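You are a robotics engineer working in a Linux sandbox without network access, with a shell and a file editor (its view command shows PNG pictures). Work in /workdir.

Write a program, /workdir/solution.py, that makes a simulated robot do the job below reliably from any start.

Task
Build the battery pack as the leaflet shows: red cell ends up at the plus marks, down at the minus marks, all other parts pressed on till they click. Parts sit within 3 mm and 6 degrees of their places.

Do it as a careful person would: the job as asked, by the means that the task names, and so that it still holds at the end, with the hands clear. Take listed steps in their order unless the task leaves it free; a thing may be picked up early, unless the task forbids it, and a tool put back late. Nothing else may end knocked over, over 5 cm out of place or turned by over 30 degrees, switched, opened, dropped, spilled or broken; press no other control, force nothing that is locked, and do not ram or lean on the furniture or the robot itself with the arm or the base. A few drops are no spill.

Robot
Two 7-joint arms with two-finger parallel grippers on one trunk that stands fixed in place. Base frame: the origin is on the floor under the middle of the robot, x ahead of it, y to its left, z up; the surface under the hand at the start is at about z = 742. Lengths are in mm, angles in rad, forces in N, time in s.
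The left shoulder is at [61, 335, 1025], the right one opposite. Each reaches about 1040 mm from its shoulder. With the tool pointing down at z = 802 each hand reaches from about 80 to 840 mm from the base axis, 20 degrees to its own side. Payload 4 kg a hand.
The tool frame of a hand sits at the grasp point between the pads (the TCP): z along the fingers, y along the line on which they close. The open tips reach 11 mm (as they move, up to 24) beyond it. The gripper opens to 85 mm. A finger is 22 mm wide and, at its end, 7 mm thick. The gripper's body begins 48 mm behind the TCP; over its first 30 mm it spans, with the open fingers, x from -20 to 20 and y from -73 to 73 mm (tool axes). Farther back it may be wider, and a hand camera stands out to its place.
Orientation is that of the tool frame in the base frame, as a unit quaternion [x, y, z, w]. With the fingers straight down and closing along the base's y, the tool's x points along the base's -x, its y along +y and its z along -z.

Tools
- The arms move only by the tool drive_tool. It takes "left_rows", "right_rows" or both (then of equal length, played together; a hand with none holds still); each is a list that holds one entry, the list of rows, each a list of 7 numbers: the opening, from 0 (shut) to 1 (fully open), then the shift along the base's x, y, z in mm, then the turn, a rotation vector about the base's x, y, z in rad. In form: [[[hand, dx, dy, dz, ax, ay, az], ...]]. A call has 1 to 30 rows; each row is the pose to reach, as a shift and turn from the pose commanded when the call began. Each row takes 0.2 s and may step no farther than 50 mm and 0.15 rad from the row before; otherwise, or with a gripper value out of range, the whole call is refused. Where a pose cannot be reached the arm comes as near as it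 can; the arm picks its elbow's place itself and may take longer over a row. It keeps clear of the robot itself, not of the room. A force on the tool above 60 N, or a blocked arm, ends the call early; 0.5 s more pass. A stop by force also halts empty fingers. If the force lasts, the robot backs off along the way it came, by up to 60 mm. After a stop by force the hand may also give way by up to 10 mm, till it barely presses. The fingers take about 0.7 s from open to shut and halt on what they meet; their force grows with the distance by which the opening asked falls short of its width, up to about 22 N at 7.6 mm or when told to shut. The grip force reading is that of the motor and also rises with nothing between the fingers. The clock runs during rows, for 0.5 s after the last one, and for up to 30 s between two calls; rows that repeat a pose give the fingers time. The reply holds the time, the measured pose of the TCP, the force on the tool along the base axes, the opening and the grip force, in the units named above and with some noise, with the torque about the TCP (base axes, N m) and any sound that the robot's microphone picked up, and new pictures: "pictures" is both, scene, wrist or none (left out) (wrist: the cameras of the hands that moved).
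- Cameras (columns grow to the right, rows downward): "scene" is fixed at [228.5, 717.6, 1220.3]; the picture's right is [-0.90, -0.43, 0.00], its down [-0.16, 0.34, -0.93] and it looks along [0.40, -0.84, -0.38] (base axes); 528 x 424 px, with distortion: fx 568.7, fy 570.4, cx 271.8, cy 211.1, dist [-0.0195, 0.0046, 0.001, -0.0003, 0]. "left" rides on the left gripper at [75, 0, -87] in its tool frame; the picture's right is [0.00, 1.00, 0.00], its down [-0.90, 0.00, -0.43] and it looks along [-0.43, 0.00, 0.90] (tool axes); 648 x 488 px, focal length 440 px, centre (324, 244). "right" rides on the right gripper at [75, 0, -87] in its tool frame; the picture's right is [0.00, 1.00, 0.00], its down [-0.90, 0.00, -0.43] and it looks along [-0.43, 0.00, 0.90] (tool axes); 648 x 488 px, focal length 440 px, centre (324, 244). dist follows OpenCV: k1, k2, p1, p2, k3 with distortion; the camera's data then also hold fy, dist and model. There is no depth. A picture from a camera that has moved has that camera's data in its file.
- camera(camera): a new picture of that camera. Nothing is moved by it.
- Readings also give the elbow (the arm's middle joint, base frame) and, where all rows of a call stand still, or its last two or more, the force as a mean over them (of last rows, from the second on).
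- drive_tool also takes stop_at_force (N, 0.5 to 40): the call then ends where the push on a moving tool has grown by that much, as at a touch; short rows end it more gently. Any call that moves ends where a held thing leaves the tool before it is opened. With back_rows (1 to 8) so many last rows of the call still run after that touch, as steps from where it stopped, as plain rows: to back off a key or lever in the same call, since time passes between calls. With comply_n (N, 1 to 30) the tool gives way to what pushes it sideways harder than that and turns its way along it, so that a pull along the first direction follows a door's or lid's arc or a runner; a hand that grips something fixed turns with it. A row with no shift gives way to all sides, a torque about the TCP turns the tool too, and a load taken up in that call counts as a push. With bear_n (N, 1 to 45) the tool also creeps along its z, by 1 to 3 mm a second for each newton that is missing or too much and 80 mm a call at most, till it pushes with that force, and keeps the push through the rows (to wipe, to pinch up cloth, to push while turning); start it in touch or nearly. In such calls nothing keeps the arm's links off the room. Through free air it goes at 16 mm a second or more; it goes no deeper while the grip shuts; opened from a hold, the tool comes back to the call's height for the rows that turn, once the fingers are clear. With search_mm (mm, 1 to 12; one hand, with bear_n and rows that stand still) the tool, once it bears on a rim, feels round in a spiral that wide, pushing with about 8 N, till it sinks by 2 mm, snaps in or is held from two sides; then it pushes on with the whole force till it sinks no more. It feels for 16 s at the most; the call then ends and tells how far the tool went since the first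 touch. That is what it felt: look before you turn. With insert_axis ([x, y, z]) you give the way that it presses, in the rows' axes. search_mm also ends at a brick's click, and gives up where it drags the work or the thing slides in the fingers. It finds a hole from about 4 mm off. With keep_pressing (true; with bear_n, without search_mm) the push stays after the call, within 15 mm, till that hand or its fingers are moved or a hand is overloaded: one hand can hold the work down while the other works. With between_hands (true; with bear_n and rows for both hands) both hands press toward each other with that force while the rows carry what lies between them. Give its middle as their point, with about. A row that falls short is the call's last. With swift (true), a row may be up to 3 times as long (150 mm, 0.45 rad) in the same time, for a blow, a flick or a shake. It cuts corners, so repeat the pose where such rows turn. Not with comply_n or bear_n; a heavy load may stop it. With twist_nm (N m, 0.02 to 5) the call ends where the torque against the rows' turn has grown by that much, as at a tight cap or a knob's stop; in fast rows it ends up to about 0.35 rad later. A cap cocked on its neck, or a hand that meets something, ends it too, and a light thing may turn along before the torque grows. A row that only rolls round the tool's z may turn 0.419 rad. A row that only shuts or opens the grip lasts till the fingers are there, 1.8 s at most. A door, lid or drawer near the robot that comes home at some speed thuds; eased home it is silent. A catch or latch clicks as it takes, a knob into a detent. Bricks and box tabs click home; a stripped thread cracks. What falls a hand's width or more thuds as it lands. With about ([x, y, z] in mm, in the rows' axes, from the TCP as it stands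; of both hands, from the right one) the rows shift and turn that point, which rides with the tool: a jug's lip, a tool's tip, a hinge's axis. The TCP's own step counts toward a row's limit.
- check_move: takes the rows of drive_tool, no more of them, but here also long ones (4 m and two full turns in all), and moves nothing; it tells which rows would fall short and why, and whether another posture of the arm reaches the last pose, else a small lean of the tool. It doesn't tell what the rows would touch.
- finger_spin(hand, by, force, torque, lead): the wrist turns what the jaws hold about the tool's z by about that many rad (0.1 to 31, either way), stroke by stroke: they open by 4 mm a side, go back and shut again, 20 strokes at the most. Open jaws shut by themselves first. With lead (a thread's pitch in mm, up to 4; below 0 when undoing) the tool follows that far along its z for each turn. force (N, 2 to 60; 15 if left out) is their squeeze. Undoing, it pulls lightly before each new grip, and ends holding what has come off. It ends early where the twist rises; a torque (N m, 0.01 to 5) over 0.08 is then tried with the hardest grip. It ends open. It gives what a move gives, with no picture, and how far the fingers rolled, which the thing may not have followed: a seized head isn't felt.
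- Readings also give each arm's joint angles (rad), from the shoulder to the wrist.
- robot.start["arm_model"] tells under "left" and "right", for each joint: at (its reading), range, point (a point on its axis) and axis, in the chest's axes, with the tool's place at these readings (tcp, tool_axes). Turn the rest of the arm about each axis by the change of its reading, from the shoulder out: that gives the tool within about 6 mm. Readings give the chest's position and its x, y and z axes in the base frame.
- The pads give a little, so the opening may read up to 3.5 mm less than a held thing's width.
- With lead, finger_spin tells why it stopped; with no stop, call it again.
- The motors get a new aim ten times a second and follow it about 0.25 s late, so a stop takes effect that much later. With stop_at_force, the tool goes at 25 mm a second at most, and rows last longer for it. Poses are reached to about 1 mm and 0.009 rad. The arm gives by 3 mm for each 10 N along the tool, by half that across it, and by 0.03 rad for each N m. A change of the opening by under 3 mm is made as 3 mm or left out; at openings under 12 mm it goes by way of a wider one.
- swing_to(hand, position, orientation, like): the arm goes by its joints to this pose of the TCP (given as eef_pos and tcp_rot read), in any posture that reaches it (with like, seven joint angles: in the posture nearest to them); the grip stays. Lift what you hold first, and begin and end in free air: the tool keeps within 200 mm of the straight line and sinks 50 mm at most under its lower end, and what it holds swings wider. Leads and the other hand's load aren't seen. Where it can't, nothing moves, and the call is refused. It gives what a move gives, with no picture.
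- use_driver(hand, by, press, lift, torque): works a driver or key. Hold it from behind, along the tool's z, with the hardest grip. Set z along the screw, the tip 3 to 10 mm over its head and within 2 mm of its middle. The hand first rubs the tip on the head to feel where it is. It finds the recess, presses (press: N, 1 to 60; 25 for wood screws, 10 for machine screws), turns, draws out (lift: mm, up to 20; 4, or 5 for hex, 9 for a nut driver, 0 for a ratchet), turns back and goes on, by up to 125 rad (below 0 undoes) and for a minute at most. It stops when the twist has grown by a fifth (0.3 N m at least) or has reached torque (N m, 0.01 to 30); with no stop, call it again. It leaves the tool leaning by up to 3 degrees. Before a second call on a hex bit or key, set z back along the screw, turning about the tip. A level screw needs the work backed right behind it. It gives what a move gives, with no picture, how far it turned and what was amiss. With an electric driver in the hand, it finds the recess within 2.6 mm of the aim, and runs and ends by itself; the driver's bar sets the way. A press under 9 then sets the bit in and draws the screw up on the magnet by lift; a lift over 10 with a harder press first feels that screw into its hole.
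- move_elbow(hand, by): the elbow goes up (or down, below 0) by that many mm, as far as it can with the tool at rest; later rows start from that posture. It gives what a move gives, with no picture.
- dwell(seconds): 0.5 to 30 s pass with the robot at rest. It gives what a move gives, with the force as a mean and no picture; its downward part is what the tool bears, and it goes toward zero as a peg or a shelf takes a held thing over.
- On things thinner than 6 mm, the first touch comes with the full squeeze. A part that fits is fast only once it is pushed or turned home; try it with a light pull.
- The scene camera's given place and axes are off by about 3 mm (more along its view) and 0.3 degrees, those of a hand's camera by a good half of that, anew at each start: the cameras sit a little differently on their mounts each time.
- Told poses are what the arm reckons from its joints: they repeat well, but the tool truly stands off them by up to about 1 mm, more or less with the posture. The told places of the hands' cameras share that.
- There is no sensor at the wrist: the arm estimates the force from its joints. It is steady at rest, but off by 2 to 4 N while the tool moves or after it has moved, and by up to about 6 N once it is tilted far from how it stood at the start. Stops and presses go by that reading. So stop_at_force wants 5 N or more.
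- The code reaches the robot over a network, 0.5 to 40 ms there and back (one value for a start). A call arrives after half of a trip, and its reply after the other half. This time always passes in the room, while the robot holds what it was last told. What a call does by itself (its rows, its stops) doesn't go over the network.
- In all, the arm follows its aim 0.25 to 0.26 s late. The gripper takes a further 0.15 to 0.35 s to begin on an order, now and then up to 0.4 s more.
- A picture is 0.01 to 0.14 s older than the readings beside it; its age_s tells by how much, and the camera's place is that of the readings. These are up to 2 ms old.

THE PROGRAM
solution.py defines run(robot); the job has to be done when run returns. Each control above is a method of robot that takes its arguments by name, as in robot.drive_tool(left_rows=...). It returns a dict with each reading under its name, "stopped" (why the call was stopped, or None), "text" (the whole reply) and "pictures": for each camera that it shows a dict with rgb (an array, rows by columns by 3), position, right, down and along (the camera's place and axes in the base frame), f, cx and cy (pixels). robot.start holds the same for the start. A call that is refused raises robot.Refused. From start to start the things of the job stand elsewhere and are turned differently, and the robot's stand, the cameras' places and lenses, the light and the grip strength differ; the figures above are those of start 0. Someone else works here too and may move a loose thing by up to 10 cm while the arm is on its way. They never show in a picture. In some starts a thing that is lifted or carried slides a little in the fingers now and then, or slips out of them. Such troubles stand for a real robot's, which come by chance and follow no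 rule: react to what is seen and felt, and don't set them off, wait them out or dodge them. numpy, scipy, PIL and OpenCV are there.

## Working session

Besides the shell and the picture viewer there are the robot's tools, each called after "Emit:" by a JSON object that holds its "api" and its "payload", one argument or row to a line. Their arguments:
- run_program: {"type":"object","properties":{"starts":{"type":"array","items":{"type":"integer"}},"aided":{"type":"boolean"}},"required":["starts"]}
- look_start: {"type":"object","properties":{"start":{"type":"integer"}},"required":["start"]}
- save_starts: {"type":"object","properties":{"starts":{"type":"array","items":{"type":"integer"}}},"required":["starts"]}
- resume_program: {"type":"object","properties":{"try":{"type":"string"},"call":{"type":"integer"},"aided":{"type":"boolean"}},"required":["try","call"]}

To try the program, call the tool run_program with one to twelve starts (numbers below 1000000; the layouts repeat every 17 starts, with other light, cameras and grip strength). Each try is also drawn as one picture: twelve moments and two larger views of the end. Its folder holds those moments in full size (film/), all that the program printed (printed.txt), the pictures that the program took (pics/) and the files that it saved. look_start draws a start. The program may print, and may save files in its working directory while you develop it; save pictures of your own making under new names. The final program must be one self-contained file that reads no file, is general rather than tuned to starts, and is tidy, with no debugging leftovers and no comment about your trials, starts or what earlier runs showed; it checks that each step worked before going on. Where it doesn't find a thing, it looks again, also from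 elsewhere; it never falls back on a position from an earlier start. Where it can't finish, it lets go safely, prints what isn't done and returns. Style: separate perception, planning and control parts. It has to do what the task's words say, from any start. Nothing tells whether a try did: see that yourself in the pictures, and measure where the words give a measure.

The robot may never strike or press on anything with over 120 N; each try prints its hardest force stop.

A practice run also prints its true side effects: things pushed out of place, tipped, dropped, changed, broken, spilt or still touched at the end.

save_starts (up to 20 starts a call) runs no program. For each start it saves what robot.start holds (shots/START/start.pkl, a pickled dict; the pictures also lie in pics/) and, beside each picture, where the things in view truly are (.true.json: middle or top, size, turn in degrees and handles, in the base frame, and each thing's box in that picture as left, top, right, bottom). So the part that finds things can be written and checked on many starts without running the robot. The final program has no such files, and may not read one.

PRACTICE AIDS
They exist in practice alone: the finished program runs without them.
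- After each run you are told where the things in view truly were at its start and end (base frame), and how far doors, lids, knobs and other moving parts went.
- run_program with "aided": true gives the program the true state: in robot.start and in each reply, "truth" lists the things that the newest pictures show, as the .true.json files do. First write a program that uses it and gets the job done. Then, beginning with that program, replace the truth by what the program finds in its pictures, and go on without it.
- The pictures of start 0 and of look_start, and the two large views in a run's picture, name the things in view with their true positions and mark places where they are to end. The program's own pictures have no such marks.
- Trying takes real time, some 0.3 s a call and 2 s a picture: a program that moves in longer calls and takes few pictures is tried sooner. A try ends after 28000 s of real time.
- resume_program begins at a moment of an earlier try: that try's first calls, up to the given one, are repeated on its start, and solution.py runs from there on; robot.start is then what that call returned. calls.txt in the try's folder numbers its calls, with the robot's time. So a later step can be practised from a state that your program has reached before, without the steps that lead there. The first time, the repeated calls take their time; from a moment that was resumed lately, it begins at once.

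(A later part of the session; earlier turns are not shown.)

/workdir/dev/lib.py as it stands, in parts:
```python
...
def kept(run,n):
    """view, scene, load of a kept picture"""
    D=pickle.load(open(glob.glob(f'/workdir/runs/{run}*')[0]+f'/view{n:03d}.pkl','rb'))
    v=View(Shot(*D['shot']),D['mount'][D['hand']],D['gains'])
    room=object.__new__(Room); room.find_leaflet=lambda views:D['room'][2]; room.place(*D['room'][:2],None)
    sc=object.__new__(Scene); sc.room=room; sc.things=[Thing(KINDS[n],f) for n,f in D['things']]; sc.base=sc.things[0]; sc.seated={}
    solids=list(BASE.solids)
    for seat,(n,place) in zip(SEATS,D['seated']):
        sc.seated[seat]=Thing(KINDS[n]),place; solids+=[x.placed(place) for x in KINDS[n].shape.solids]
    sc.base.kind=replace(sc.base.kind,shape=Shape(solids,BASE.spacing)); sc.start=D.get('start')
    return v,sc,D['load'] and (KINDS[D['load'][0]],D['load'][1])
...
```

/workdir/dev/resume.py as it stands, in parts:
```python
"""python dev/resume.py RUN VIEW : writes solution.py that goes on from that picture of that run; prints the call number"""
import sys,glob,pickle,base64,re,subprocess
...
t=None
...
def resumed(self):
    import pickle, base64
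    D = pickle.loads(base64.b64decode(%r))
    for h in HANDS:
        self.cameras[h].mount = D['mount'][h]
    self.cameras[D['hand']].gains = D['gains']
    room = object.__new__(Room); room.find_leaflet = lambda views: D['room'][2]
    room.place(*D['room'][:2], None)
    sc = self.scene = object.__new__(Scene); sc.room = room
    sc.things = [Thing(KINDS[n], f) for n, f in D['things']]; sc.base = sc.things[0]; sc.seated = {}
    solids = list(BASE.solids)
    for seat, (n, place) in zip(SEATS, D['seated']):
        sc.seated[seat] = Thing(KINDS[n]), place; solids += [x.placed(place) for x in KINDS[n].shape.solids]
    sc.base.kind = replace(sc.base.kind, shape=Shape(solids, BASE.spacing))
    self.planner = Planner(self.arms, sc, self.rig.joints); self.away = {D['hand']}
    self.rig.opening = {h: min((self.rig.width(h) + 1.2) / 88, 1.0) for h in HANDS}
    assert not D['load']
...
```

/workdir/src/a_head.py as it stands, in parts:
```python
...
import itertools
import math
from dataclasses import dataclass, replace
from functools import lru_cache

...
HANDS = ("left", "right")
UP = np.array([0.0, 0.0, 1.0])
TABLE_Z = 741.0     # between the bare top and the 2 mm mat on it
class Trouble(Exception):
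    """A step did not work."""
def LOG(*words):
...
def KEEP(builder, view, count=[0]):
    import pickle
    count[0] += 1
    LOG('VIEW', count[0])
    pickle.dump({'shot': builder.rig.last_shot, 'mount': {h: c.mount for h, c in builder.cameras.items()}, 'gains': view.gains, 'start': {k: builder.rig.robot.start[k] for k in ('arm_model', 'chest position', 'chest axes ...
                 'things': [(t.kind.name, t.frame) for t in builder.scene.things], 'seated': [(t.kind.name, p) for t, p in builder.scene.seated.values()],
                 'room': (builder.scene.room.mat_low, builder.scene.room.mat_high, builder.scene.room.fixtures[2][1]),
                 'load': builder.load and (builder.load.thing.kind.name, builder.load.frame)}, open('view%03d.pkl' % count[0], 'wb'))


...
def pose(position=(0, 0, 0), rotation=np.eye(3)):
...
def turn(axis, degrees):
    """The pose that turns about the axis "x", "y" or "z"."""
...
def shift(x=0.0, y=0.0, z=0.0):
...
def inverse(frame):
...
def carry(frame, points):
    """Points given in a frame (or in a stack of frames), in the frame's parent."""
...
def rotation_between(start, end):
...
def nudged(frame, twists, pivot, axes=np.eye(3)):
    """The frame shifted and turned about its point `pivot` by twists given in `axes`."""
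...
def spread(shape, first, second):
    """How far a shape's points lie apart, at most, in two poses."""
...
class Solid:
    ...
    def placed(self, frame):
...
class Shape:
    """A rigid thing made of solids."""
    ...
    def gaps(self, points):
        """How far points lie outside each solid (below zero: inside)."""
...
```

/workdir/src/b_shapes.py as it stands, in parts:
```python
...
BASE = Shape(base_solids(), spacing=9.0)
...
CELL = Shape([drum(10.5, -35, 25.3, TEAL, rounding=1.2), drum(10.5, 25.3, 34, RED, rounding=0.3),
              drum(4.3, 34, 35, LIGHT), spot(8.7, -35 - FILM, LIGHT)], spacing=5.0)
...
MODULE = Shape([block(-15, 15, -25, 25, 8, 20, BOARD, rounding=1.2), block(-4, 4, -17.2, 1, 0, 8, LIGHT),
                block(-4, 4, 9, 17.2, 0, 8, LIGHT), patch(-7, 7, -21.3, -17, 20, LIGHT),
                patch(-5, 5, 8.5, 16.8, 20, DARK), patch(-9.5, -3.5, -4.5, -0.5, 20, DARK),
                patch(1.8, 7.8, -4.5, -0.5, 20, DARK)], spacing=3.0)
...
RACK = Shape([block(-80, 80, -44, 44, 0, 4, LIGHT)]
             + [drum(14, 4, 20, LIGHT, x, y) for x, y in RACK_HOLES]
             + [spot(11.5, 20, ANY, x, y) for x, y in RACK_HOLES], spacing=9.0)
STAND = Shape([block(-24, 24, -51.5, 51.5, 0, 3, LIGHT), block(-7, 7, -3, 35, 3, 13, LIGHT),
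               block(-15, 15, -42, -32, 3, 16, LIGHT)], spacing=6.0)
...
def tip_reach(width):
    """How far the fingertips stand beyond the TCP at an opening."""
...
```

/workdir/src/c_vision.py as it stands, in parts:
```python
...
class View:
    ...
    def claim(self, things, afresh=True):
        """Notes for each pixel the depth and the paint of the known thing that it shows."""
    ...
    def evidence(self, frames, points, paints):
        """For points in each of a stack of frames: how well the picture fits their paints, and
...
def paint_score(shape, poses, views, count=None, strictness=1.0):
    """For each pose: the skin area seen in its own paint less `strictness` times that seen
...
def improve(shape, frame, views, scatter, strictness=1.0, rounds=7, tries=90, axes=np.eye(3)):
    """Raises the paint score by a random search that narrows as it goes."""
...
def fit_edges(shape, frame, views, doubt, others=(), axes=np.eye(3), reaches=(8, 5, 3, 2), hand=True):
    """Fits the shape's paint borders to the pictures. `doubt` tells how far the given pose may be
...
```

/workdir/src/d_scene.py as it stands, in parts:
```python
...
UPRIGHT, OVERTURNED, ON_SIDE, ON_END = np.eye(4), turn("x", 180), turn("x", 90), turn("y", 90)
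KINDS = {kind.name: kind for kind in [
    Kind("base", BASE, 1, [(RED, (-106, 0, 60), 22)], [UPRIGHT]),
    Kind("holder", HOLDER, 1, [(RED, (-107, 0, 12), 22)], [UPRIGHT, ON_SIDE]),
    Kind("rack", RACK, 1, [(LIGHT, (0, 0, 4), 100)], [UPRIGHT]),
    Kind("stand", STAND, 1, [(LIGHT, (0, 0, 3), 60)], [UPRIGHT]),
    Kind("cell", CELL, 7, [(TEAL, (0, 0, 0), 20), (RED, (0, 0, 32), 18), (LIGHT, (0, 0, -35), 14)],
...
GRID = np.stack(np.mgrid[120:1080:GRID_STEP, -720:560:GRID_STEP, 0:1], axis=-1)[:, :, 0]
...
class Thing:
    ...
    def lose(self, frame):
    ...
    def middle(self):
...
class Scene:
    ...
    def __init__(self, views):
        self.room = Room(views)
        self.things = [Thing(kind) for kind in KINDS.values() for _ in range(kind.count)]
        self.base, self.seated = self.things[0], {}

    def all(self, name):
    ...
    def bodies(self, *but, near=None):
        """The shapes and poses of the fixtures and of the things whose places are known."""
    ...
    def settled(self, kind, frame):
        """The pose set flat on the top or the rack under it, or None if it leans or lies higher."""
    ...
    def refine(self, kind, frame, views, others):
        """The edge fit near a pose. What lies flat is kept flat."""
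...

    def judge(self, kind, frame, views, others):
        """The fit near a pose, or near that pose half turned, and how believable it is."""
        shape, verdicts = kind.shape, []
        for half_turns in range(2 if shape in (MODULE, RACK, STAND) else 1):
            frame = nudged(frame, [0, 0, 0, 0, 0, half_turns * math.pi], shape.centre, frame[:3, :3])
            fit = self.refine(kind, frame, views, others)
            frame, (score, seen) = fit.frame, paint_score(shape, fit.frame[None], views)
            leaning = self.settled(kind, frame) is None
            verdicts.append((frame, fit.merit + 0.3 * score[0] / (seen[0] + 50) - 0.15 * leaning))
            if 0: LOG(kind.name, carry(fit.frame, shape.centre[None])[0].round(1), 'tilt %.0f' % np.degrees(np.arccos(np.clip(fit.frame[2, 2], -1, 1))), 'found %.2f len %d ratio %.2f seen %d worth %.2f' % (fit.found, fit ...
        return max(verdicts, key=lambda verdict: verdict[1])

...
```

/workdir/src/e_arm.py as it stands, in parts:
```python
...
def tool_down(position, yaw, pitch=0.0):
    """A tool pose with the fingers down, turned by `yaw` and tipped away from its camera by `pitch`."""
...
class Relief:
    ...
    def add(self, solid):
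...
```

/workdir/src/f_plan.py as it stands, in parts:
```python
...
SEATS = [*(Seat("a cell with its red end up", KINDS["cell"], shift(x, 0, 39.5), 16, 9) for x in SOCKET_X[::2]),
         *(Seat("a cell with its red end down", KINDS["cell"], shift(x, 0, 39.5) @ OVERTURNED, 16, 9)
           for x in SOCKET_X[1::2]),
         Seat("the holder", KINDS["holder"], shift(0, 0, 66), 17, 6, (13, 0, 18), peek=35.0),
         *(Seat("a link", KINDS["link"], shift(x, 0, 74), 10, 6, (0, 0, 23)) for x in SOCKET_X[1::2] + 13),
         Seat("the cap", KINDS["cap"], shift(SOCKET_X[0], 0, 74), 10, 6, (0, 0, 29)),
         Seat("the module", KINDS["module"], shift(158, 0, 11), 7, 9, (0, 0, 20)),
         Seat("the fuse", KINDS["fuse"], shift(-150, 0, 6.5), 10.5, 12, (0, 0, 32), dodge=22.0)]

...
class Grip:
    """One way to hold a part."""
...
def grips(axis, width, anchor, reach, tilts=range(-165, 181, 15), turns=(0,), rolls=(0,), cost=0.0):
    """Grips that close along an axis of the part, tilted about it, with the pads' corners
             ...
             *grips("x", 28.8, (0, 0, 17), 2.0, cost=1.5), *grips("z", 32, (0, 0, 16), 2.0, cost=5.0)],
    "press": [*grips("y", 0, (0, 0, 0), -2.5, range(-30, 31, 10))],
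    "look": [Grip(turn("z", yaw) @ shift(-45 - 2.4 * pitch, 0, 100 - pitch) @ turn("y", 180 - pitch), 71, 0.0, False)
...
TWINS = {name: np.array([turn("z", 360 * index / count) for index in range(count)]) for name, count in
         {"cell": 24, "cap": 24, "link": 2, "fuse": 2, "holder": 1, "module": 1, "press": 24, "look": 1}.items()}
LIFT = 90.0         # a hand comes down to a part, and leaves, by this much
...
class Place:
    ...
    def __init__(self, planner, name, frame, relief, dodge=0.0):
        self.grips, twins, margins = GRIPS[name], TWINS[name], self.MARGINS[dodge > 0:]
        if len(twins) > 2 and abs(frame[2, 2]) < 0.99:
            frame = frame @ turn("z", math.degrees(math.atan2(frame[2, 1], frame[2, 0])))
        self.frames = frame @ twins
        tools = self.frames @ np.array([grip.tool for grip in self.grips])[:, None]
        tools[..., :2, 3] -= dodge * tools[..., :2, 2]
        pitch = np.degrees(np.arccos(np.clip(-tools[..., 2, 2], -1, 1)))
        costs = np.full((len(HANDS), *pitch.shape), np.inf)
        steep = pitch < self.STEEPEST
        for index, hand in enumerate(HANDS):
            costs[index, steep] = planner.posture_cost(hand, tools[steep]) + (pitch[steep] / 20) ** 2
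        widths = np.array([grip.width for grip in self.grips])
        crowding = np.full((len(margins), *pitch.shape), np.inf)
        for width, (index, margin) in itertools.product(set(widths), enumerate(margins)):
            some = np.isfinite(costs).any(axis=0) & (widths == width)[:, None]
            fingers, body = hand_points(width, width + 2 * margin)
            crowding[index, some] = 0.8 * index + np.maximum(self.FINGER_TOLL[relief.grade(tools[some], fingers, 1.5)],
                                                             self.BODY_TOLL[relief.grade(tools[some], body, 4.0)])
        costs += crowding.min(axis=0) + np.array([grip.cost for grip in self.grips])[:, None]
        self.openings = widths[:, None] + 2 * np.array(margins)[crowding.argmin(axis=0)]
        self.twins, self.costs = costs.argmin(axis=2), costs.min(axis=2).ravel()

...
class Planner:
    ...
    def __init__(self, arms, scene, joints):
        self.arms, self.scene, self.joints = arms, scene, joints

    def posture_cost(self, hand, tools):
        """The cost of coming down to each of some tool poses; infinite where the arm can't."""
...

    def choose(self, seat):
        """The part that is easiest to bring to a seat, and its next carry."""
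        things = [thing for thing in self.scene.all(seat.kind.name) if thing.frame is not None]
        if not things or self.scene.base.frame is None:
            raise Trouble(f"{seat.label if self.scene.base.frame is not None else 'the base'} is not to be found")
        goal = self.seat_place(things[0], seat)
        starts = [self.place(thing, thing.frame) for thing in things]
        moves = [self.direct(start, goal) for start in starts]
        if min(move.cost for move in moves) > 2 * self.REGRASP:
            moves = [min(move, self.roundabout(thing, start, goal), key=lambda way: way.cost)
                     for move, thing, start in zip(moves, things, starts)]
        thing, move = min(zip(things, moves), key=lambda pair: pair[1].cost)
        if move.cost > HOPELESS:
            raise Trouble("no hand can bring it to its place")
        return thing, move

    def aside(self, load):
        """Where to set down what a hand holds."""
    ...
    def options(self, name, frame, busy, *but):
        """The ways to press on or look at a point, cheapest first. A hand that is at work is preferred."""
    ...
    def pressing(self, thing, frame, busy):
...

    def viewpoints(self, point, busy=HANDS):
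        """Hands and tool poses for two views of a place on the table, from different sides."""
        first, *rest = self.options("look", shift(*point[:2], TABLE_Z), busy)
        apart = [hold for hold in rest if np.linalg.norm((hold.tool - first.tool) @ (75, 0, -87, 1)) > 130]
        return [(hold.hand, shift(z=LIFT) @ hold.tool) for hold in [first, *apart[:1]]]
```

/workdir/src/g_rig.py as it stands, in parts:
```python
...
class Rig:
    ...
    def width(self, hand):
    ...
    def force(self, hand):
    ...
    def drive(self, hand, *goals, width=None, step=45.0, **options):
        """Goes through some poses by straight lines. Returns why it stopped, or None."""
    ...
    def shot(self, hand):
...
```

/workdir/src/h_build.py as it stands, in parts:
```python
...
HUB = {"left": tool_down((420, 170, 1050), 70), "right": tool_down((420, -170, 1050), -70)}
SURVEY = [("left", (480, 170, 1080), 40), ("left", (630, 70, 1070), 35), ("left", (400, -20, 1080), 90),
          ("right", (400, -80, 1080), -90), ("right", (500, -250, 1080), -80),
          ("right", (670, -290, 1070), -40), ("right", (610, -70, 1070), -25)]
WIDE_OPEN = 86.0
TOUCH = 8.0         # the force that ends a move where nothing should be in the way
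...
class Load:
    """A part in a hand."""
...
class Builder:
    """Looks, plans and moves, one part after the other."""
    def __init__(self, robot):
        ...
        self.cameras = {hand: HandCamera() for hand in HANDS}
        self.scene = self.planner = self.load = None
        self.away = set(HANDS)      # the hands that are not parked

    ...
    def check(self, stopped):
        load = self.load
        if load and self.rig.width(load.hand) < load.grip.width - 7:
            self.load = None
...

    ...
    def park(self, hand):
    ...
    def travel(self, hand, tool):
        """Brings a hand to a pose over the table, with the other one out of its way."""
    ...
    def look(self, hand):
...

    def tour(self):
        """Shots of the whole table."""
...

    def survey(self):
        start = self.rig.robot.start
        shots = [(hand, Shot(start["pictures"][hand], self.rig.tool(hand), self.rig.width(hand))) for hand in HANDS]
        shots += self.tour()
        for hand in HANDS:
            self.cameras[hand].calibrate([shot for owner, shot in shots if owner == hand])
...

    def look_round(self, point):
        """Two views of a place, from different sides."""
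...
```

View /workdir/dev/m1.png

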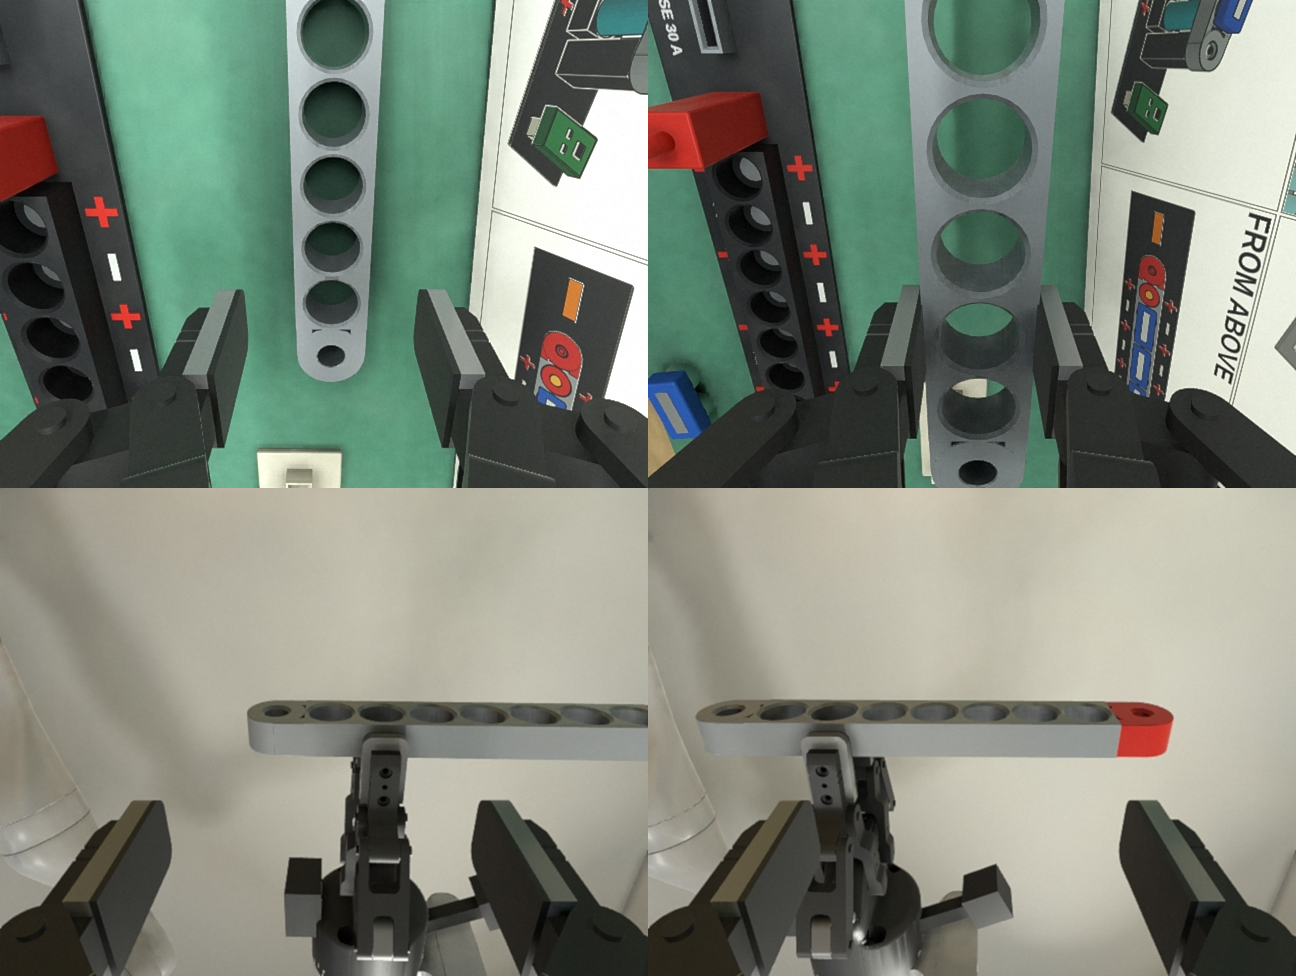

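```bash
cd /workdir && cp -r src dev/src_v1 && python - <<'E'
p='src/d_scene.py'; s=open(p).read()
old=s[s.index('    def judge(self'):]
new='''    def tumbles(self, kind, views):
        """Rough poses in any turn and at any height, round the places where the views agree on a kind's paint."""
        paint, point, size = kind.keys[0]
        places = (GRID[self.room.open] + (TABLE_Z + np.arange(8, 120, 8))[:, None, None] * UP).reshape(-1, 3)
        fits, news = np.array([view.evidence(np.eye(4)[None], places, paint) for view in views])[:, :, 0].swapaxes(0, 1)
        votes = np.maximum((news * (2 * fits - 1)).sum(axis=0) - 0.9, 0) ** 2
        if not votes.any():
            return np.zeros((0, 4, 4))
        random, count = np.random.default_rng(0), int(60 * kind.shape.radius) + 4000
        poses = nudged(shift(*np.negative(point)), np.c_[places[random.choice(len(places), count, p=votes / votes.sum())],
                                                         Rotation.random(count, 0).as_rotvec()], np.array(point))
        poses = poses[carry(poses, kind.shape.corners[::5])[..., 2].min(axis=1) > TABLE_Z - 0.3 * kind.shape.radius]
        poses = poses[np.argsort(-paint_score(kind.shape, poses, views, 100, 0.6)[0])[:10]]
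        scatter = [5, 5, 5] + [min(0.3, 15 / kind.shape.radius)] * 3
        return np.array([improve(kind.shape, frame, views, scatter) for frame in poses])

    def judge(self, kind, frame, views):
        """The fit near a pose, or near that pose half turned, and how believable it is."""
        shape, verdicts, others = kind.shape, [], self.bodies(near=frame[:3, 3])
        for half_turns in range(2 if shape in (MODULE, RACK, STAND) else 1):
            frame = nudged(frame, [0, 0, 0, 0, 0, half_turns * math.pi], shape.centre, frame[:3, :3])
            fit = self.refine(kind, frame, views, others)
            frame, (score, seen) = fit.frame, paint_score(shape, fit.frame[None], views)
            leaning = self.settled(kind, frame) is None
            verdicts.append((frame, fit.merit + 0.3 * score[0] / (seen[0] + 50) - 0.15 * leaning))
            if 0: LOG(kind.name, carry(fit.frame, shape.centre[None])[0].round(1), 'tilt %.0f' % np.degrees(np.arccos(np.clip(fit.frame[2, 2], -1, 1))), 'found %.2f len %d ratio %.2f seen %d worth %.2f' % (fit.found, fit.length, score.max() / (seen[0] + 1), seen[0], verdicts[-1][1]))
        return max(verdicts, key=lambda verdict: verdict[1])

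    def examine(self, kind, guesses, views):
        """The most believable pose from some guesses at one place: flat ones first, then leaning ones."""
        scatter, best = max(4.0, kind.keys[0][2] / 6), (None, 0.0)
        for lean, guess in itertools.product((0.0, 0.2) if kind.shape.radius < 50 else (0.0,), guesses):
            frame = improve(kind.shape, guess, views, [scatter, scatter, 15 * lean, lean, lean, 0.12], rounds=5)
            best = max(best, self.judge(kind, frame, views), key=lambda verdict: verdict[1])
            if best[1] > (0.75 if lean else 0.9):
                break
        return best

    def discover(self, kind, views, least):
        """Yields the poses of things of a kind that no known thing explains, the clearest first."""
        guesses, misses = self.guesses(kind, views), 0
        while len(guesses) and misses < 3:
            scores = paint_score(kind.shape, guesses, views, 300, strictness=0.4)[0]
            guesses = guesses[np.argsort(-scores)[:(scores > 15).sum()]]
            if len(guesses):
                middles = carry(guesses, kind.shape.centre[None])[:, 0, :2]
                close = np.flatnonzero(np.linalg.norm(middles - middles[0], axis=1) < 27)[:5]
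                frame, worth = self.examine(kind, guesses[close], views)
                guesses, misses = np.delete(guesses, close[0] if worth > least else close, 0), misses + (worth <= least)
                if worth > least:
                    yield frame

    def dig(self, kind, views, least):
        """Like `discover`, but a part may also lie askew, on other things or in a free seat."""
        while True:
            frames = [*itertools.islice(self.discover(kind, views, least), 1)]
            if kind.name in TWINS:
                frames += [*self.tumbles(kind, views)]
            if self.base.frame is not None:
                frames += [self.base.frame @ seat.frame @ rest for seat in SEATS
                           if seat.kind is kind and seat not in self.seated
                           for rest in ([UPRIGHT, OVERTURNED] if kind.shape is CELL else [UPRIGHT])]
            frame, worth = max((self.judge(kind, frame, views) for frame in frames),
                               key=lambda verdict: verdict[1], default=(None, 0.0))
            LOG('dig', kind.name, len(frames), None if frame is None else frame[:3, 3].round(), round(worth, 2))
            if worth <= least:
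                return
            yield frame

    def search(self, views, lost):
        """Looks for lost things in the views: for the clear cases first, then for the hard ones."""
        for view in views:
            view.claim(self.bodies())
        for (finder, least), kind in itertools.product(((self.discover, 0.72), (self.dig, 0.5)),
                                                       dict.fromkeys(thing.kind for thing in lost)):
            wanted = [thing for thing in lost if thing.kind is kind and thing.frame is None]
            for thing, frame in zip(wanted, finder(kind, views, least)):
                thing.frame = frame
                for view in views:
                    view.claim([thing.body], afresh=False)
        for thing in lost:
            if thing.frame is not None:
                thing.frame = self.refine(thing.kind, thing.frame, views, self.bodies(thing, near=thing.middle)).frame
                LOG('found', thing.kind.name, thing.middle.round(), 'up', thing.frame[2, :3].round(2))

    def track(self, thing, views, in_front=()):
        """Follows a thing that is about where it was. One that is not there is lost."""
        kind, others = thing.kind, [*self.bodies(thing, near=thing.middle), *in_front]
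        fit = self.refine(kind, thing.frame, views, others)
        if fit.length > 40 and fit.found < 0.75:
            for view in views:
                view.claim(others)
            wider = improve(kind.shape, thing.frame, views, [6, 6, 0, 0, 0, 4 / kind.shape.radius])
            wider = self.refine(kind, wider, views, others)
            fit = wider if wider.merit > fit.merit + 0.06 else fit
        LOG('track', thing.kind.name, (fit.frame - thing.frame)[:3, 3].round(1), np.degrees(rotation_between(thing.frame, fit.frame)).round(1), 'found %.2f len %d' % (fit.found, fit.length))
        thing.frame = fit.frame
        if fit.length > 40 and fit.found < 0.35:
            thing.lose(fit.frame)
        return thing.frame is not None

    def review(self, views, point=None):
        """Follows the known things, or those near a point, and looks for all that are lost."""
        for thing in self.things:
            if thing.frame is not None and (point is None or np.linalg.norm(thing.middle - point) < thing.kind.shape.radius + 150):
                self.track(thing, views)
        self.search(views, [thing for thing in self.things if thing.frame is None])

    def in_hand(self, kind, frame, view, firm):
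        """A held part's pose in the tool's frame. The pads leave it free to slide and turn between them."""
        shape, axes, held = kind.shape, view.tool[:3, :3], view.tool @ frame
        others = self.bodies(near=held[:3, 3])
        view.claim(others)
        doubt = [1.5, 0.3, 1.5, 0.004 if firm else 0.1, 1.5 / shape.radius, 0.004]
        fit = fit_edges(shape, held, [view], doubt, others, axes, (14, 7, 4, 2))
        if fit.found < 0.75:
            wider = improve(shape, held, [view], [5, 0, 5, 0 if firm else 0.1, 8 / shape.radius, 0], axes=axes)
            wider = fit_edges(shape, wider, [view], doubt, others, axes, (14, 7, 4, 2))
            fit = wider if wider.merit > fit.merit + 0.1 else fit
        LOG('in hand', kind.name, (inverse(view.tool) @ fit.frame - frame)[:3, 3].round(1), np.degrees(rotation_between(frame, inverse(view.tool) @ fit.frame)).round(1), 'found %.2f len %d' % (fit.found, fit.length))
        return inverse(view.tool) @ fit.frame

    def is_at(self, thing, seat):
        """Whether a part stands in a seat, home or not."""
        if thing.frame is None or self.base.frame is None:
            return False
        local = inverse(self.base.frame) @ thing.frame
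        lowered = shift(z=-np.clip((local - seat.frame)[2, 3], 0, seat.catch * bool(seat.button))) @ local
        return min(spread(seat.kind.shape, lowered, seat.frame @ twin) for twin in TWINS[seat.kind.name]) < 4.5

    def join(self, thing, seat):
        """Makes a part one with the base."""
        self.things.remove(thing)
        self.seated.add(seat)
        solids = [solid.placed(seat.frame) for solid in seat.kind.shape.solids]
        self.base.kind = replace(self.base.kind, shape=Shape(self.base.kind.shape.solids + solids, BASE.spacing))

    def confirm(self, thing, seat, views):
        """Whether the views show a part in its seat. If not, it is lost."""
        base, shape = self.base, seat.kind.shape
        thing.frame = base.frame @ seat.frame
        if self.track(base, views):
            goal, spin = base.frame @ seat.frame, 2.0 / shape.radius
            fit = fit_edges(shape, goal, views, [2, 2, 0.5, spin, spin, spin], [base.body])
            LOG('confirm', thing.kind.name, (inverse(goal) @ fit.frame)[:3, 3].round(1), np.degrees(rotation_between(goal, fit.frame)).round(1), 'found %.2f len %d' % (fit.found, fit.length))
            if fit.merit > 0.35 and spread(shape, fit.frame, goal) < 4.5:
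                return True
        thing.lose(thing.frame)
        return False
'''
s=s.replace(old,new).replace("self.base, self.seated = self.things[0], {}","self.base, self.seated = self.things[0], set()")
open(p,'w').write(s)

p='src/f_plan.py'; s=open(p).read()
s=s.replace("shift(-150, 0, 6.5), 10.5, 12,","shift(-150, 0, 8), 9, 9,")
s=s.replace('''    "press": [*grips("y", 0, (0, 0, 0), -2.5, range(-30, 31, 10))],''','''    "press": [Grip(shift(z=2.5) @ turn("y", 180 + tilt) @ shift(8 * np.sign(tilt), 0, -tip_reach(0)), 0, abs(tilt) / 5, True)
              for tilt in range(-30, 31, 10)],''')
s=s.replace('''        self.arms, self.scene, self.joints = arms, scene, joints
''','''        self.arms, self.scene, self.joints = arms, scene, joints
        self.setbacks = []      # the holds that have failed at the present seat
''')
s=s.replace('''        self.openings = widths''','''        for hold in planner.setbacks:
            if hold.grip in self.grips and np.linalg.norm((hold.frame - frame)[:3, 3]) < 25:
                costs[HANDS.index(hold.hand)] += 8 * (np.linalg.norm(
                    tools[..., :3, :3] - hold.tool[:3, :3], axis=(-2, -1)) < 0.5)
        self.openings = widths''')
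s=s.replace('''        things = [thing for thing in self.scene.all(seat.kind.name) if thing.frame is not None]
        if not things or self.scene.base.frame is None:
            raise Trouble(f"{seat.label if self.scene.base.frame is not None else 'the base'} is not to be found")
''','''        things = [thing for thing in self.scene.all(seat.kind.name) if thing.frame is not None]
        things = [thing for thing in things if self.on_base(thing)] or things
''')
s=s.replace('''    def choose(self, seat):''','''    def on_base(self, thing):
        """A part that has fallen on the base is in the way of the others."""
        points = carry(inverse(self.scene.base.frame) @ thing.frame, thing.kind.shape.corners)
        return (BASE.gaps(points * (1, 1, 0))[:, 0] < 1e-6).any()

    def choose(self, seat):''')
open(p,'w').write(s)

p='src/h_build.py'; s=open(p).read()
s=s.replace('''        if load and self.rig.width(load.hand) < load.grip.width - 7:''','''        if load and (self.rig.width(load.hand) < 4 or "left the tool" in (stopped or "")):''')
old=s[s.index('    def look_round(self'):]
new='''    def look_from(self, hand, tool):
        self.travel(hand, tool)
        if self.rig.width(hand) < WIDE_OPEN - 5:
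            self.move(hand, width=WIDE_OPEN)
        return self.look(hand)

    def look_round(self, thing):
        """Looks for a lost thing near where it was, from more and more sides."""
        point, thing.last_seen, views = thing.last_seen, None, []
        for hand, tool in self.planner.viewpoints(point):
            views.append(self.look_from(hand, tool))
            if len(views) > 1:
                self.scene.review(views, np.r_[point[:2], TABLE_Z])
            if thing.frame is not None:
                return

    def find(self, seat, spares):
        """Makes sure of the places of the base and of the parts for a seat, but for a few spare ones."""
        scene = self.scene
        for thing in scene.things:
            if thing.frame is None and thing.last_seen is not None:
                self.look_round(thing)
        parts = scene.all(seat.kind.name)
        if scene.base.frame is None or sum(part.frame is None for part in parts) > min(spares, len(parts) - 1):
            self.tours += 1
            scene.review([self.look_from(hand, shift(0, 0, -25 * (self.tours % 3)) @ tool @ turn("z", 12 * (self.tours % 4 - 1)))
                          for hand, tool in SURVEY])
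        if scene.base.frame is None or all(part.frame is None for part in parts):
            raise Trouble(f"the {'base' if scene.base.frame is None else seat.kind.name} is not to be found")

    def watch_load(self, *anchors):
        """Sees anew, in one picture, how the load sits in the hand and where some things are."""
        load = self.load
        view = self.look(load.hand)
        load.frame = self.scene.in_hand(load.thing.kind, load.frame, view, load.grip.firm)
        for thing in anchors:
            if not self.scene.track(thing, [view], [(load.thing.kind.shape, view.tool @ load.frame)]):
                raise Trouble(f"the {thing.kind.name} is not where it was")

    # ---- handling ----------------------------------------------------------------

    def take(self, thing, hold):
        hand = hold.hand
        self.travel(hand, shift(z=LIFT) @ hold.tool)
        self.move(hand, width=hold.opening)
        thing.frame, view = hold.frame, self.look(hand)
        if not self.scene.track(thing, [view]) or spread(thing.kind.shape, thing.frame, hold.frame) > 6:
            raise Trouble(f"the {thing.kind.name} is not where it was")
        tool = thing.frame @ hold.grip.tool
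        thing.lose(thing.frame)
        stopped = self.rig.drive(hand, shift(z=LIFT - 25) @ tool, tool, stop_at_force=TOUCH)
        if not stopped:
            self.rig.drive(hand, width=0)
        LOG('grip', self.rig.width(hand), 'servo', (self.rig.tool(hand) - tool)[:3, 3].round(1), self.rig.force(hand))
        if abs(self.rig.width(hand) - hold.grip.width) > 4:
            self.rig.drive(hand, width=hold.opening)
            self.planner.setbacks.append(hold)
            raise Trouble(f"the fingers missed the {thing.kind.name}")
        error = (inverse(self.rig.tool(hand)) @ tool)[:3, 3] * (1, 0, 1)
        self.load = Load(thing, hand, hold.grip, shift(*error) @ inverse(hold.grip.tool))
        self.move(hand, shift(z=LIFT) @ tool, step=20)

    def tool_for(self, frame, height=0.0):
        """The tool pose that has the load at a height over a pose."""
        return shift(z=height) @ frame @ inverse(self.load.frame)

    def lower(self, frame, height, force, step):
        """Lowers the load till it bears with a force. Returns whether it did."""
        stopped = self.rig.drive(self.load.hand, self.tool_for(frame, height), step=step, stop_at_force=force)
        self.check(None)
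        return bool(stopped)

    def release(self, opening, dodge=0.0):
        load, self.load = self.load, None
        load.thing.frame = self.rig.tool(load.hand) @ load.frame
        self.move(load.hand, width=opening)
        back = self.rig.aim[load.hand] @ shift(z=-dodge)
        self.move(load.hand, back, shift(z=LIFT + self.rig.aim[load.hand][2, 3] - back[2, 3]) @ back, step=20)

    def set_down(self, hold):
        hand, thing = hold.hand, self.load.thing
        self.travel(hand, self.tool_for(hold.frame, LIFT))
        self.watch_load()
        if not self.lower(hold.frame, 8, TOUCH, 45):
            self.lower(hold.frame, -12, 5, 1.0)
        miss = (self.rig.tool(hand) @ self.load.frame - hold.frame)[2, 3]
        LOG('set down', (self.rig.tool(hand) @ self.load.frame - hold.frame)[:3, 3].round(1), self.rig.force(hand))
        if miss > 15:
            self.planner.setbacks.append(hold)
            raise Trouble("something lies where the part was to go")
        self.release(hold.opening)
        frame = self.scene.settled(thing.kind, thing.frame)
        if frame is None:
            thing.lose(thing.frame)
        else:
            thing.frame = frame

    def line_up(self, goal, height):
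        """Holds the load over a pose. Returns the pose to aim at, which makes up for the arm's lag."""
        hand = self.load.hand
        for _ in range(3):
            lag = ((self.rig.aim[hand] - self.rig.tool(hand)) @ self.load.frame)[:3, 3]
            aim = shift(*np.clip(lag[:2], -1, 1)) @ goal
            self.move(hand, self.tool_for(aim, height), step=12)
            LOG('lag', lag.round(1), 'now', (inverse(goal) @ self.rig.tool(hand) @ self.load.frame)[:3, 3].round(1))
            if np.linalg.norm((self.rig.tool(hand) @ self.load.frame - goal)[:2, 3]) < 1.0:
                break
        return aim

    def insert(self, seat, hold):
        """Puts the load into its seat, correcting the aim from pictures till it goes in."""
        hand, base, clicks = hold.hand, self.scene.base, self.rig.clicks
        place, hover = inverse(base.frame) @ hold.frame, seat.entry + 8
        dodge, across = shift(*-seat.dodge * hold.tool[:3, 2] * (1, 1, 0)), hold.frame[:3, 1]
        peek = shift(*seat.peek * across * np.sign(across @ (self.arms[hand].shoulder - hold.frame[:3, 3])))
        self.travel(hand, peek @ dodge @ self.tool_for(hold.frame, LIFT))
        self.watch_load(base)
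        if spread(seat.kind.shape, self.load.frame, inverse(hold.grip.tool)) > 8 + 0.1 * seat.kind.shape.radius:
            raise Trouble(f"the {seat.kind.name} has slid too far in the fingers")
        over = [peek @ self.tool_for(base.frame @ place, height) for height in (LIFT - 3, hover)]
        self.move(hand, dodge @ over[0], dodge @ over[1], over[1], stop_at_force=TOUCH)
        for _ in range(4):
            self.watch_load(base)
            goal = base.frame @ place
            if seat.peek:
                self.move(hand, self.tool_for(goal, hover), step=12)
            touched = self.lower(self.line_up(goal, seat.entry + 4), -14, 14, 1.3)
            height = (self.rig.tool(hand) @ self.load.frame - goal)[2, 3]
            LOG('ended', (inverse(goal) @ self.rig.tool(hand) @ self.load.frame)[:3, 3].round(1), self.rig.force(hand), 'clicks', self.rig.clicks)
            if (touched and height < seat.catch) or self.rig.clicks > clicks:
                if seat.button and self.rig.clicks == clicks:
                    self.rig.drive(hand, shift(z=-18 - max(height, 0)) @ self.rig.aim[hand], step=1.5, stop_at_force=30)
                    LOG('pushed', (inverse(goal) @ self.rig.tool(hand) @ self.load.frame)[:3, 3].round(1), self.rig.force(hand), 'clicks', self.rig.clicks)
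                    self.rig.drive(hand, shift(z=(self.rig.tool(hand) - self.rig.aim[hand])[2, 3]) @ self.rig.aim[hand])
                return self.release(hold.opening, seat.dodge)
            self.move(hand, self.tool_for(goal, hover), peek @ self.tool_for(goal, hover), step=12)
        self.planner.setbacks.append(hold)
        self.move(hand, dodge @ self.rig.aim[hand], step=12)
        raise Trouble(f"{seat.label} would not go in")

    def press(self, thing, seat):
        """Pushes a part home with the shut fingertips."""
        hold = self.planner.pressing(thing, self.scene.base.frame @ seat.frame @ shift(*seat.button), self.away)
        hand = hold.hand
        self.move(hand, width=0)
        self.travel(hand, shift(z=LIFT) @ hold.tool)
        self.rig.drive(hand, shift(z=seat.catch + 3) @ hold.tool, stop_at_force=TOUCH)
        self.rig.drive(hand, shift(z=-44) @ self.rig.aim[hand], step=1.5, stop_at_force=36)
        LOG('pressed', (self.rig.tool(hand) - hold.tool)[:3, 3].round(1) + (0, 0, 2.5), self.rig.force(hand), 'clicks', self.rig.clicks)
        self.move(hand, shift(z=LIFT) @ hold.tool)
        self.move(hand, width=WIDE_OPEN)

    def bring(self, seat):
        """Carries a part one step on its way to a seat. Returns it if it has arrived."""
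        thing, move = self.planner.choose(seat)
        LOG('PLAN', seat.label, thing.middle.round(), move.take.hand, 'seats' if move.seats else 'table', round(move.cost, 1))
        self.handled = thing
        self.take(thing, move.take)
        if move.seats:
            self.insert(seat, move.leave)
        else:
            self.set_down(move.leave)
        return move.seats

    def raise_hands(self):
        for hand in self.away:
            rise = min(TABLE_Z + 190 - self.rig.aim[hand][2, 3], LIFT)
            if rise > 10 and self.low:
                self.move(hand, shift(z=rise) @ self.rig.aim[hand], step=20)
        self.low = False

    def fill(self, seat):
        """Works at one seat till its part is home, and starts afresh after whatever goes wrong."""
        scene, clicks, pressed, trouble = self.scene, self.rig.clicks, False, None
        self.planner.setbacks.clear()
        for attempt in range(ATTEMPTS):
            try:
                self.raise_hands()
                if seat.button and self.rig.clicks > clicks:
                    return scene.join(self.handled, seat)
                if self.load:
                    self.set_down(self.planner.aside(self.load))
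                self.find(seat, spares=0 if attempt else 6)
                there = [thing for thing in scene.all(seat.kind.name) if scene.is_at(thing, seat)]
                if there and not seat.button:
                    return scene.join(there[0], seat)
                if there and not pressed:
                    self.handled = there[0]
                elif not self.bring(seat):
                    continue
                pressed = True
                if seat.button and self.rig.clicks == clicks:
                    self.press(self.handled, seat)
                seen = scene.confirm(self.handled, seat, [self.look(*self.away)])
                if self.rig.clicks > clicks if seat.button else seen:
                    return scene.join(self.handled, seat)
                self.handled.lose(self.rig.tool(*self.away))
            except Trouble as cause:
                LOG('TROUBLE', cause)
                trouble, self.low, pressed = cause, True, False
        raise Trouble(f"{seat.label} could not be fitted ({trouble or 'it does not go home'})")

    def build(self):
        self.survey()
        for seat in SEATS:
            if seat not in self.scene.seated:
                self.fill(seat)

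    def finish(self):
        """Lets go of what is still held, and clears the hands away."""
        self.low = True
        with suppress(Trouble):
            self.raise_hands()
            if self.load:
                self.set_down(self.planner.aside(self.load))
        with suppress(Trouble):
            if self.load:
                hand = self.load.hand
                self.rig.drive(hand, shift(z=TABLE_Z - self.rig.aim[hand][2, 3]) @ self.rig.aim[hand], stop_at_force=5)
                self.release(self.load.grip.width + 14)
        for hand in HANDS:
            with suppress(Trouble):
                self.park(hand)


def run(robot):
    builder = Builder(robot)
    try:
        builder.build()
        print("The battery pack is built.")
    except Trouble as trouble:
        seated = builder.scene.seated if builder.scene else ()
        print(f"Stopped: {trouble}. Not fitted: {', '.join(seat.label for seat in SEATS if seat not in seated)}.")
    finally:
        builder.finish()
'''
s=s.replace(old,new)
s=s.replace('''SURVEY = [("left", (480, 170, 1080), 40), ("left", (630, 70, 1070), 35), ("left", (400, -20, 1080), 90),
          ("right", (400, -80, 1080), -90), ("right", (500, -250, 1080), -80),
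          ("right", (670, -290, 1070), -40), ("right", (610, -70, 1070), -25)]
''','''SURVEY = [("left", tool_down((480, 170, 1080), 40)), ("left", tool_down((630, 70, 1070), 35)),
          ("left", tool_down((400, -20, 1080), 90)), ("right", tool_down((400, -80, 1080), -90)),
          ("right", tool_down((500, -250, 1080), -80)), ("right", tool_down((670, -290, 1070), -40)),
          ("right", tool_down((610, -70, 1070), -25))]
ATTEMPTS = 14       # carries and fresh starts for one seat
''')
old=s[s.index('    def tour(self):'):s.index('    def survey(self):')]
s=s.replace(old,'')
s=s.replace('''        shots += self.tour()
''','''        for hand, tool in SURVEY:
            self.travel(hand, tool)
            shots.append((hand, self.rig.shot(hand)))
''')
s=s.replace("self.scene = self.planner = self.load = None","self.scene = self.planner = self.load = self.handled = None\n        self.tours, self.low = 0, False")
open(p,'w').write(s)

p='src/f_plan.py'; s=open(p).read()
old=s[s.index('    def viewpoints('):]
new='''    def viewpoints(self, point):
        """Hands and tool poses for a few views of a place on the table, from different sides."""
        holds = self.options("look", shift(*point[:2], TABLE_Z), HANDS)
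        for _ in range(4):
            if holds:
                yield holds[0].hand, shift(z=LIFT) @ holds[0].tool
                holds = [hold for hold in holds if np.linalg.norm((hold.tool - holds[0].tool) @ (75, 0, -87, 1)) > 120]
'''
s=s.replace(old,new); open(p,'w').write(s)
p='src/a_head.py'; s=open(p).read()
s=s.replace("import math\n","import math\nfrom contextlib import suppress\n")
s=s.replace("'seated': [(t.kind.name, p) for t, p in builder.scene.seated.values()],","'seated': [(s.kind.name, s.frame) for s in SEATS if s in builder.scene.seated],")
open(p,'w').write(s)
for p in ('dev/lib.py','dev/resume.py'):
    s=open(p).read(); s=s.replace("sc.seated={}","sc.seated=set()").replace("sc.seated = {}","sc.seated = set()").replace("sc.seated[seat]=Thing(KINDS[n]),place;","sc.seated.add(seat);").replace("sc.seated[seat] = Thing(KINDS[n]), place;","sc.seated.add(seat);"); open(p,'w').write(s)
E
dev/make.sh; cat dev/dall.sh; cat dev/d1.py; cat dev/pl.py
```

```text
1809 solution.py
cd /workdir
(python dev/d1.py -v 0 1 2 3 4 5 6 7 8 > /tmp/a.txt & python dev/d1.py -v 9 10 11 12 13 14 15 16 > /tmp/b.txt; wait); cat /tmp/a.txt /tmp/b.txt > /tmp/all.txt; grep -E '^==|^   ' /tmp/all.txt | grep -v 'leaflet err \[ *[2-5]\.'
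from lib import *
NAMES={'battery pack base':'base','teal battery cell':'cell','upper cell holder':'holder','blue cell link':'link','red terminal cap':'cap','green protection module':'module','orange blade fuse':'fuse','cell rack':'rack','leaflet':'leaflet','fuse stand':'stand'}
def compare(sc,th):
    out=[]
    for t in th:
        n=NAMES.get(t['name'])
        if not n: continue
        if n=='leaflet':
            e=sc.room.fixtures[2][1][:2,3]-t['centre'][:2]
            if np.linalg.norm(e)>3: out.append(f'leaflet err {e}')
            continue
        c=[x for x in sc.all(n) if x.frame is not None]
        if not c: out.append(f'MISSING {n} {t["centre"]}'); continue
        mid=lambda x: x.middle if n!='leaflet' else carry(x.frame,np.array([[0,0,133.]]))[0]
        x=min(c,key=lambda x:np.linalg.norm(mid(x)-t['centre'])); e=mid(x)-t['centre']
        tilt=np.degrees(np.arccos(np.clip(x.frame[2,2],-1,1)))
        yaw=(np.degrees(np.arctan2(x.frame[1,0],x.frame[0,0]))-t['yaw']+180)%360-180
        if n in('module','rack','stand','holder','base') and abs(yaw)>4: out.append(f'{n} YAW {yaw:.0f}')
        if np.linalg.norm(e)>3.5 or abs(tilt-t['tilt'])>4: out.append(f'{n} {t["centre"]} err {e} tilt {tilt:.0f}/{t["tilt"]}')
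    return out
if __name__=='__main__':
    verbose='-v' in sys.argv
    if not verbose: sys.modules['built'].LOG=lambda *a:None
    for s in [int(a) for a in sys.argv[1:] if a!='-v']:
        views,th,cams=survey(s); t0=time.time(); sc=Scene(views); sc.search(views,sc.things)
        print('==',s,sc.room.mat_low,sc.room.mat_high,'lost',[t.kind.name for t in sc.things if t.frame is None],round(time.time()-t0,1))
        for l in compare(sc,th): print('   ',l)
        pickle.dump([(t.kind.name,t.frame) for t in sc.things],open(f'data/sc{s}.pkl','wb'))
from lib import *
def scene_of(s):
    path=f'data/scene{s}.pkl'
    if not os.path.exists(path):
        views,th,cams=survey(s); sc=Scene(views); pickle.dump(sc.room,open(path,'wb'))
    sc=object.__new__(Scene); sc.room=pickle.load(open(path,'rb'))
    sc.things=[Thing(KINDS[n],f) for n,f in pickle.load(open(f'data/sc{s}.pkl','rb'))]
    sc.base=sc.things[0]
    return sc
def pitch(T): return np.degrees(np.arccos(np.clip(-T[2,2],-1,1)))
if __name__=='__main__':
  verbose='-v' in sys.argv
  for s in [int(a) for a in sys.argv[1:] if a!='-v']:
    sc=scene_of(s); st=pickle.load(open(f'shots/{s}/start.pkl','rb')); arms={h:Arm(st,h) for h in HANDS}
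    park={h:arms[h].solve(tool_down((290,330*k,1100),70*k)[None])[0][0] for h,k in zip(HANDS,(1,-1))}
    hub={h:arms[h].solve(tool_down((420,150*k,1050),70*k)[None])[0][0] for h,k in zip(HANDS,(1,-1))}
    q=dict(park); pl=Planner(arms,sc,lambda h:q[h]); base=sc.all('base')[0]; out=[]; t00=time.time()
    for seat in SEATS:
        for hop in range(4):
            t0=time.time()
            try: thing,mv=pl.choose([t for t in sc.all(seat.kind.name) if t.seat is None],seat)
            except Trouble as e: out.append(f'FAIL {seat.label}'); break
            h=mv.take.hand; a=arms[h]
            for o in HANDS:
                if o!=h: q[o]=park[o]
            q1=a.solve((shift(z=LIFT)@mv.take.tool)[None])[0][0]; q2=a.solve((shift(z=LIFT)@mv.leave.tool)[None])[0][0]
            r1=Router(a,sc,mv.take.opening,[]).route(q[h],q1,hub[h]); f0=thing.frame; thing.frame=None
            r2=Router(a,sc,mv.take.grip.width,[carry(inverse(mv.take.grip.tool),studs(thing.kind.shape.solids,8))]).route(q1,q2,hub[h])
            q[h]=q2; thing.frame=mv.leave.frame
            line=f'{seat.kind.name} {h[0]} c{mv.cost:.0f} p{pitch(mv.take.tool):.0f}/{pitch(mv.leave.tool):.0f} w{mv.take.grip.width:.0f}+{mv.take.opening-mv.take.grip.width:.0f}/{mv.leave.opening-mv.take.grip.width:.0f} r{r1 and len(r1)}/{r2 and len(r2)}'+('' if mv.seats else ' ->table %s'%mv.leave.frame[:2,3].round())
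            if verbose: print(line,f0[:3,3],round(time.time()-t0,1))
            elif mv.cost>21 or r1 is None or r2 is None: out.append(line)
            if mv.seats: thing.seat=seat; break
    print('==',s,round(time.time()-t00),'; '.join(out))
```

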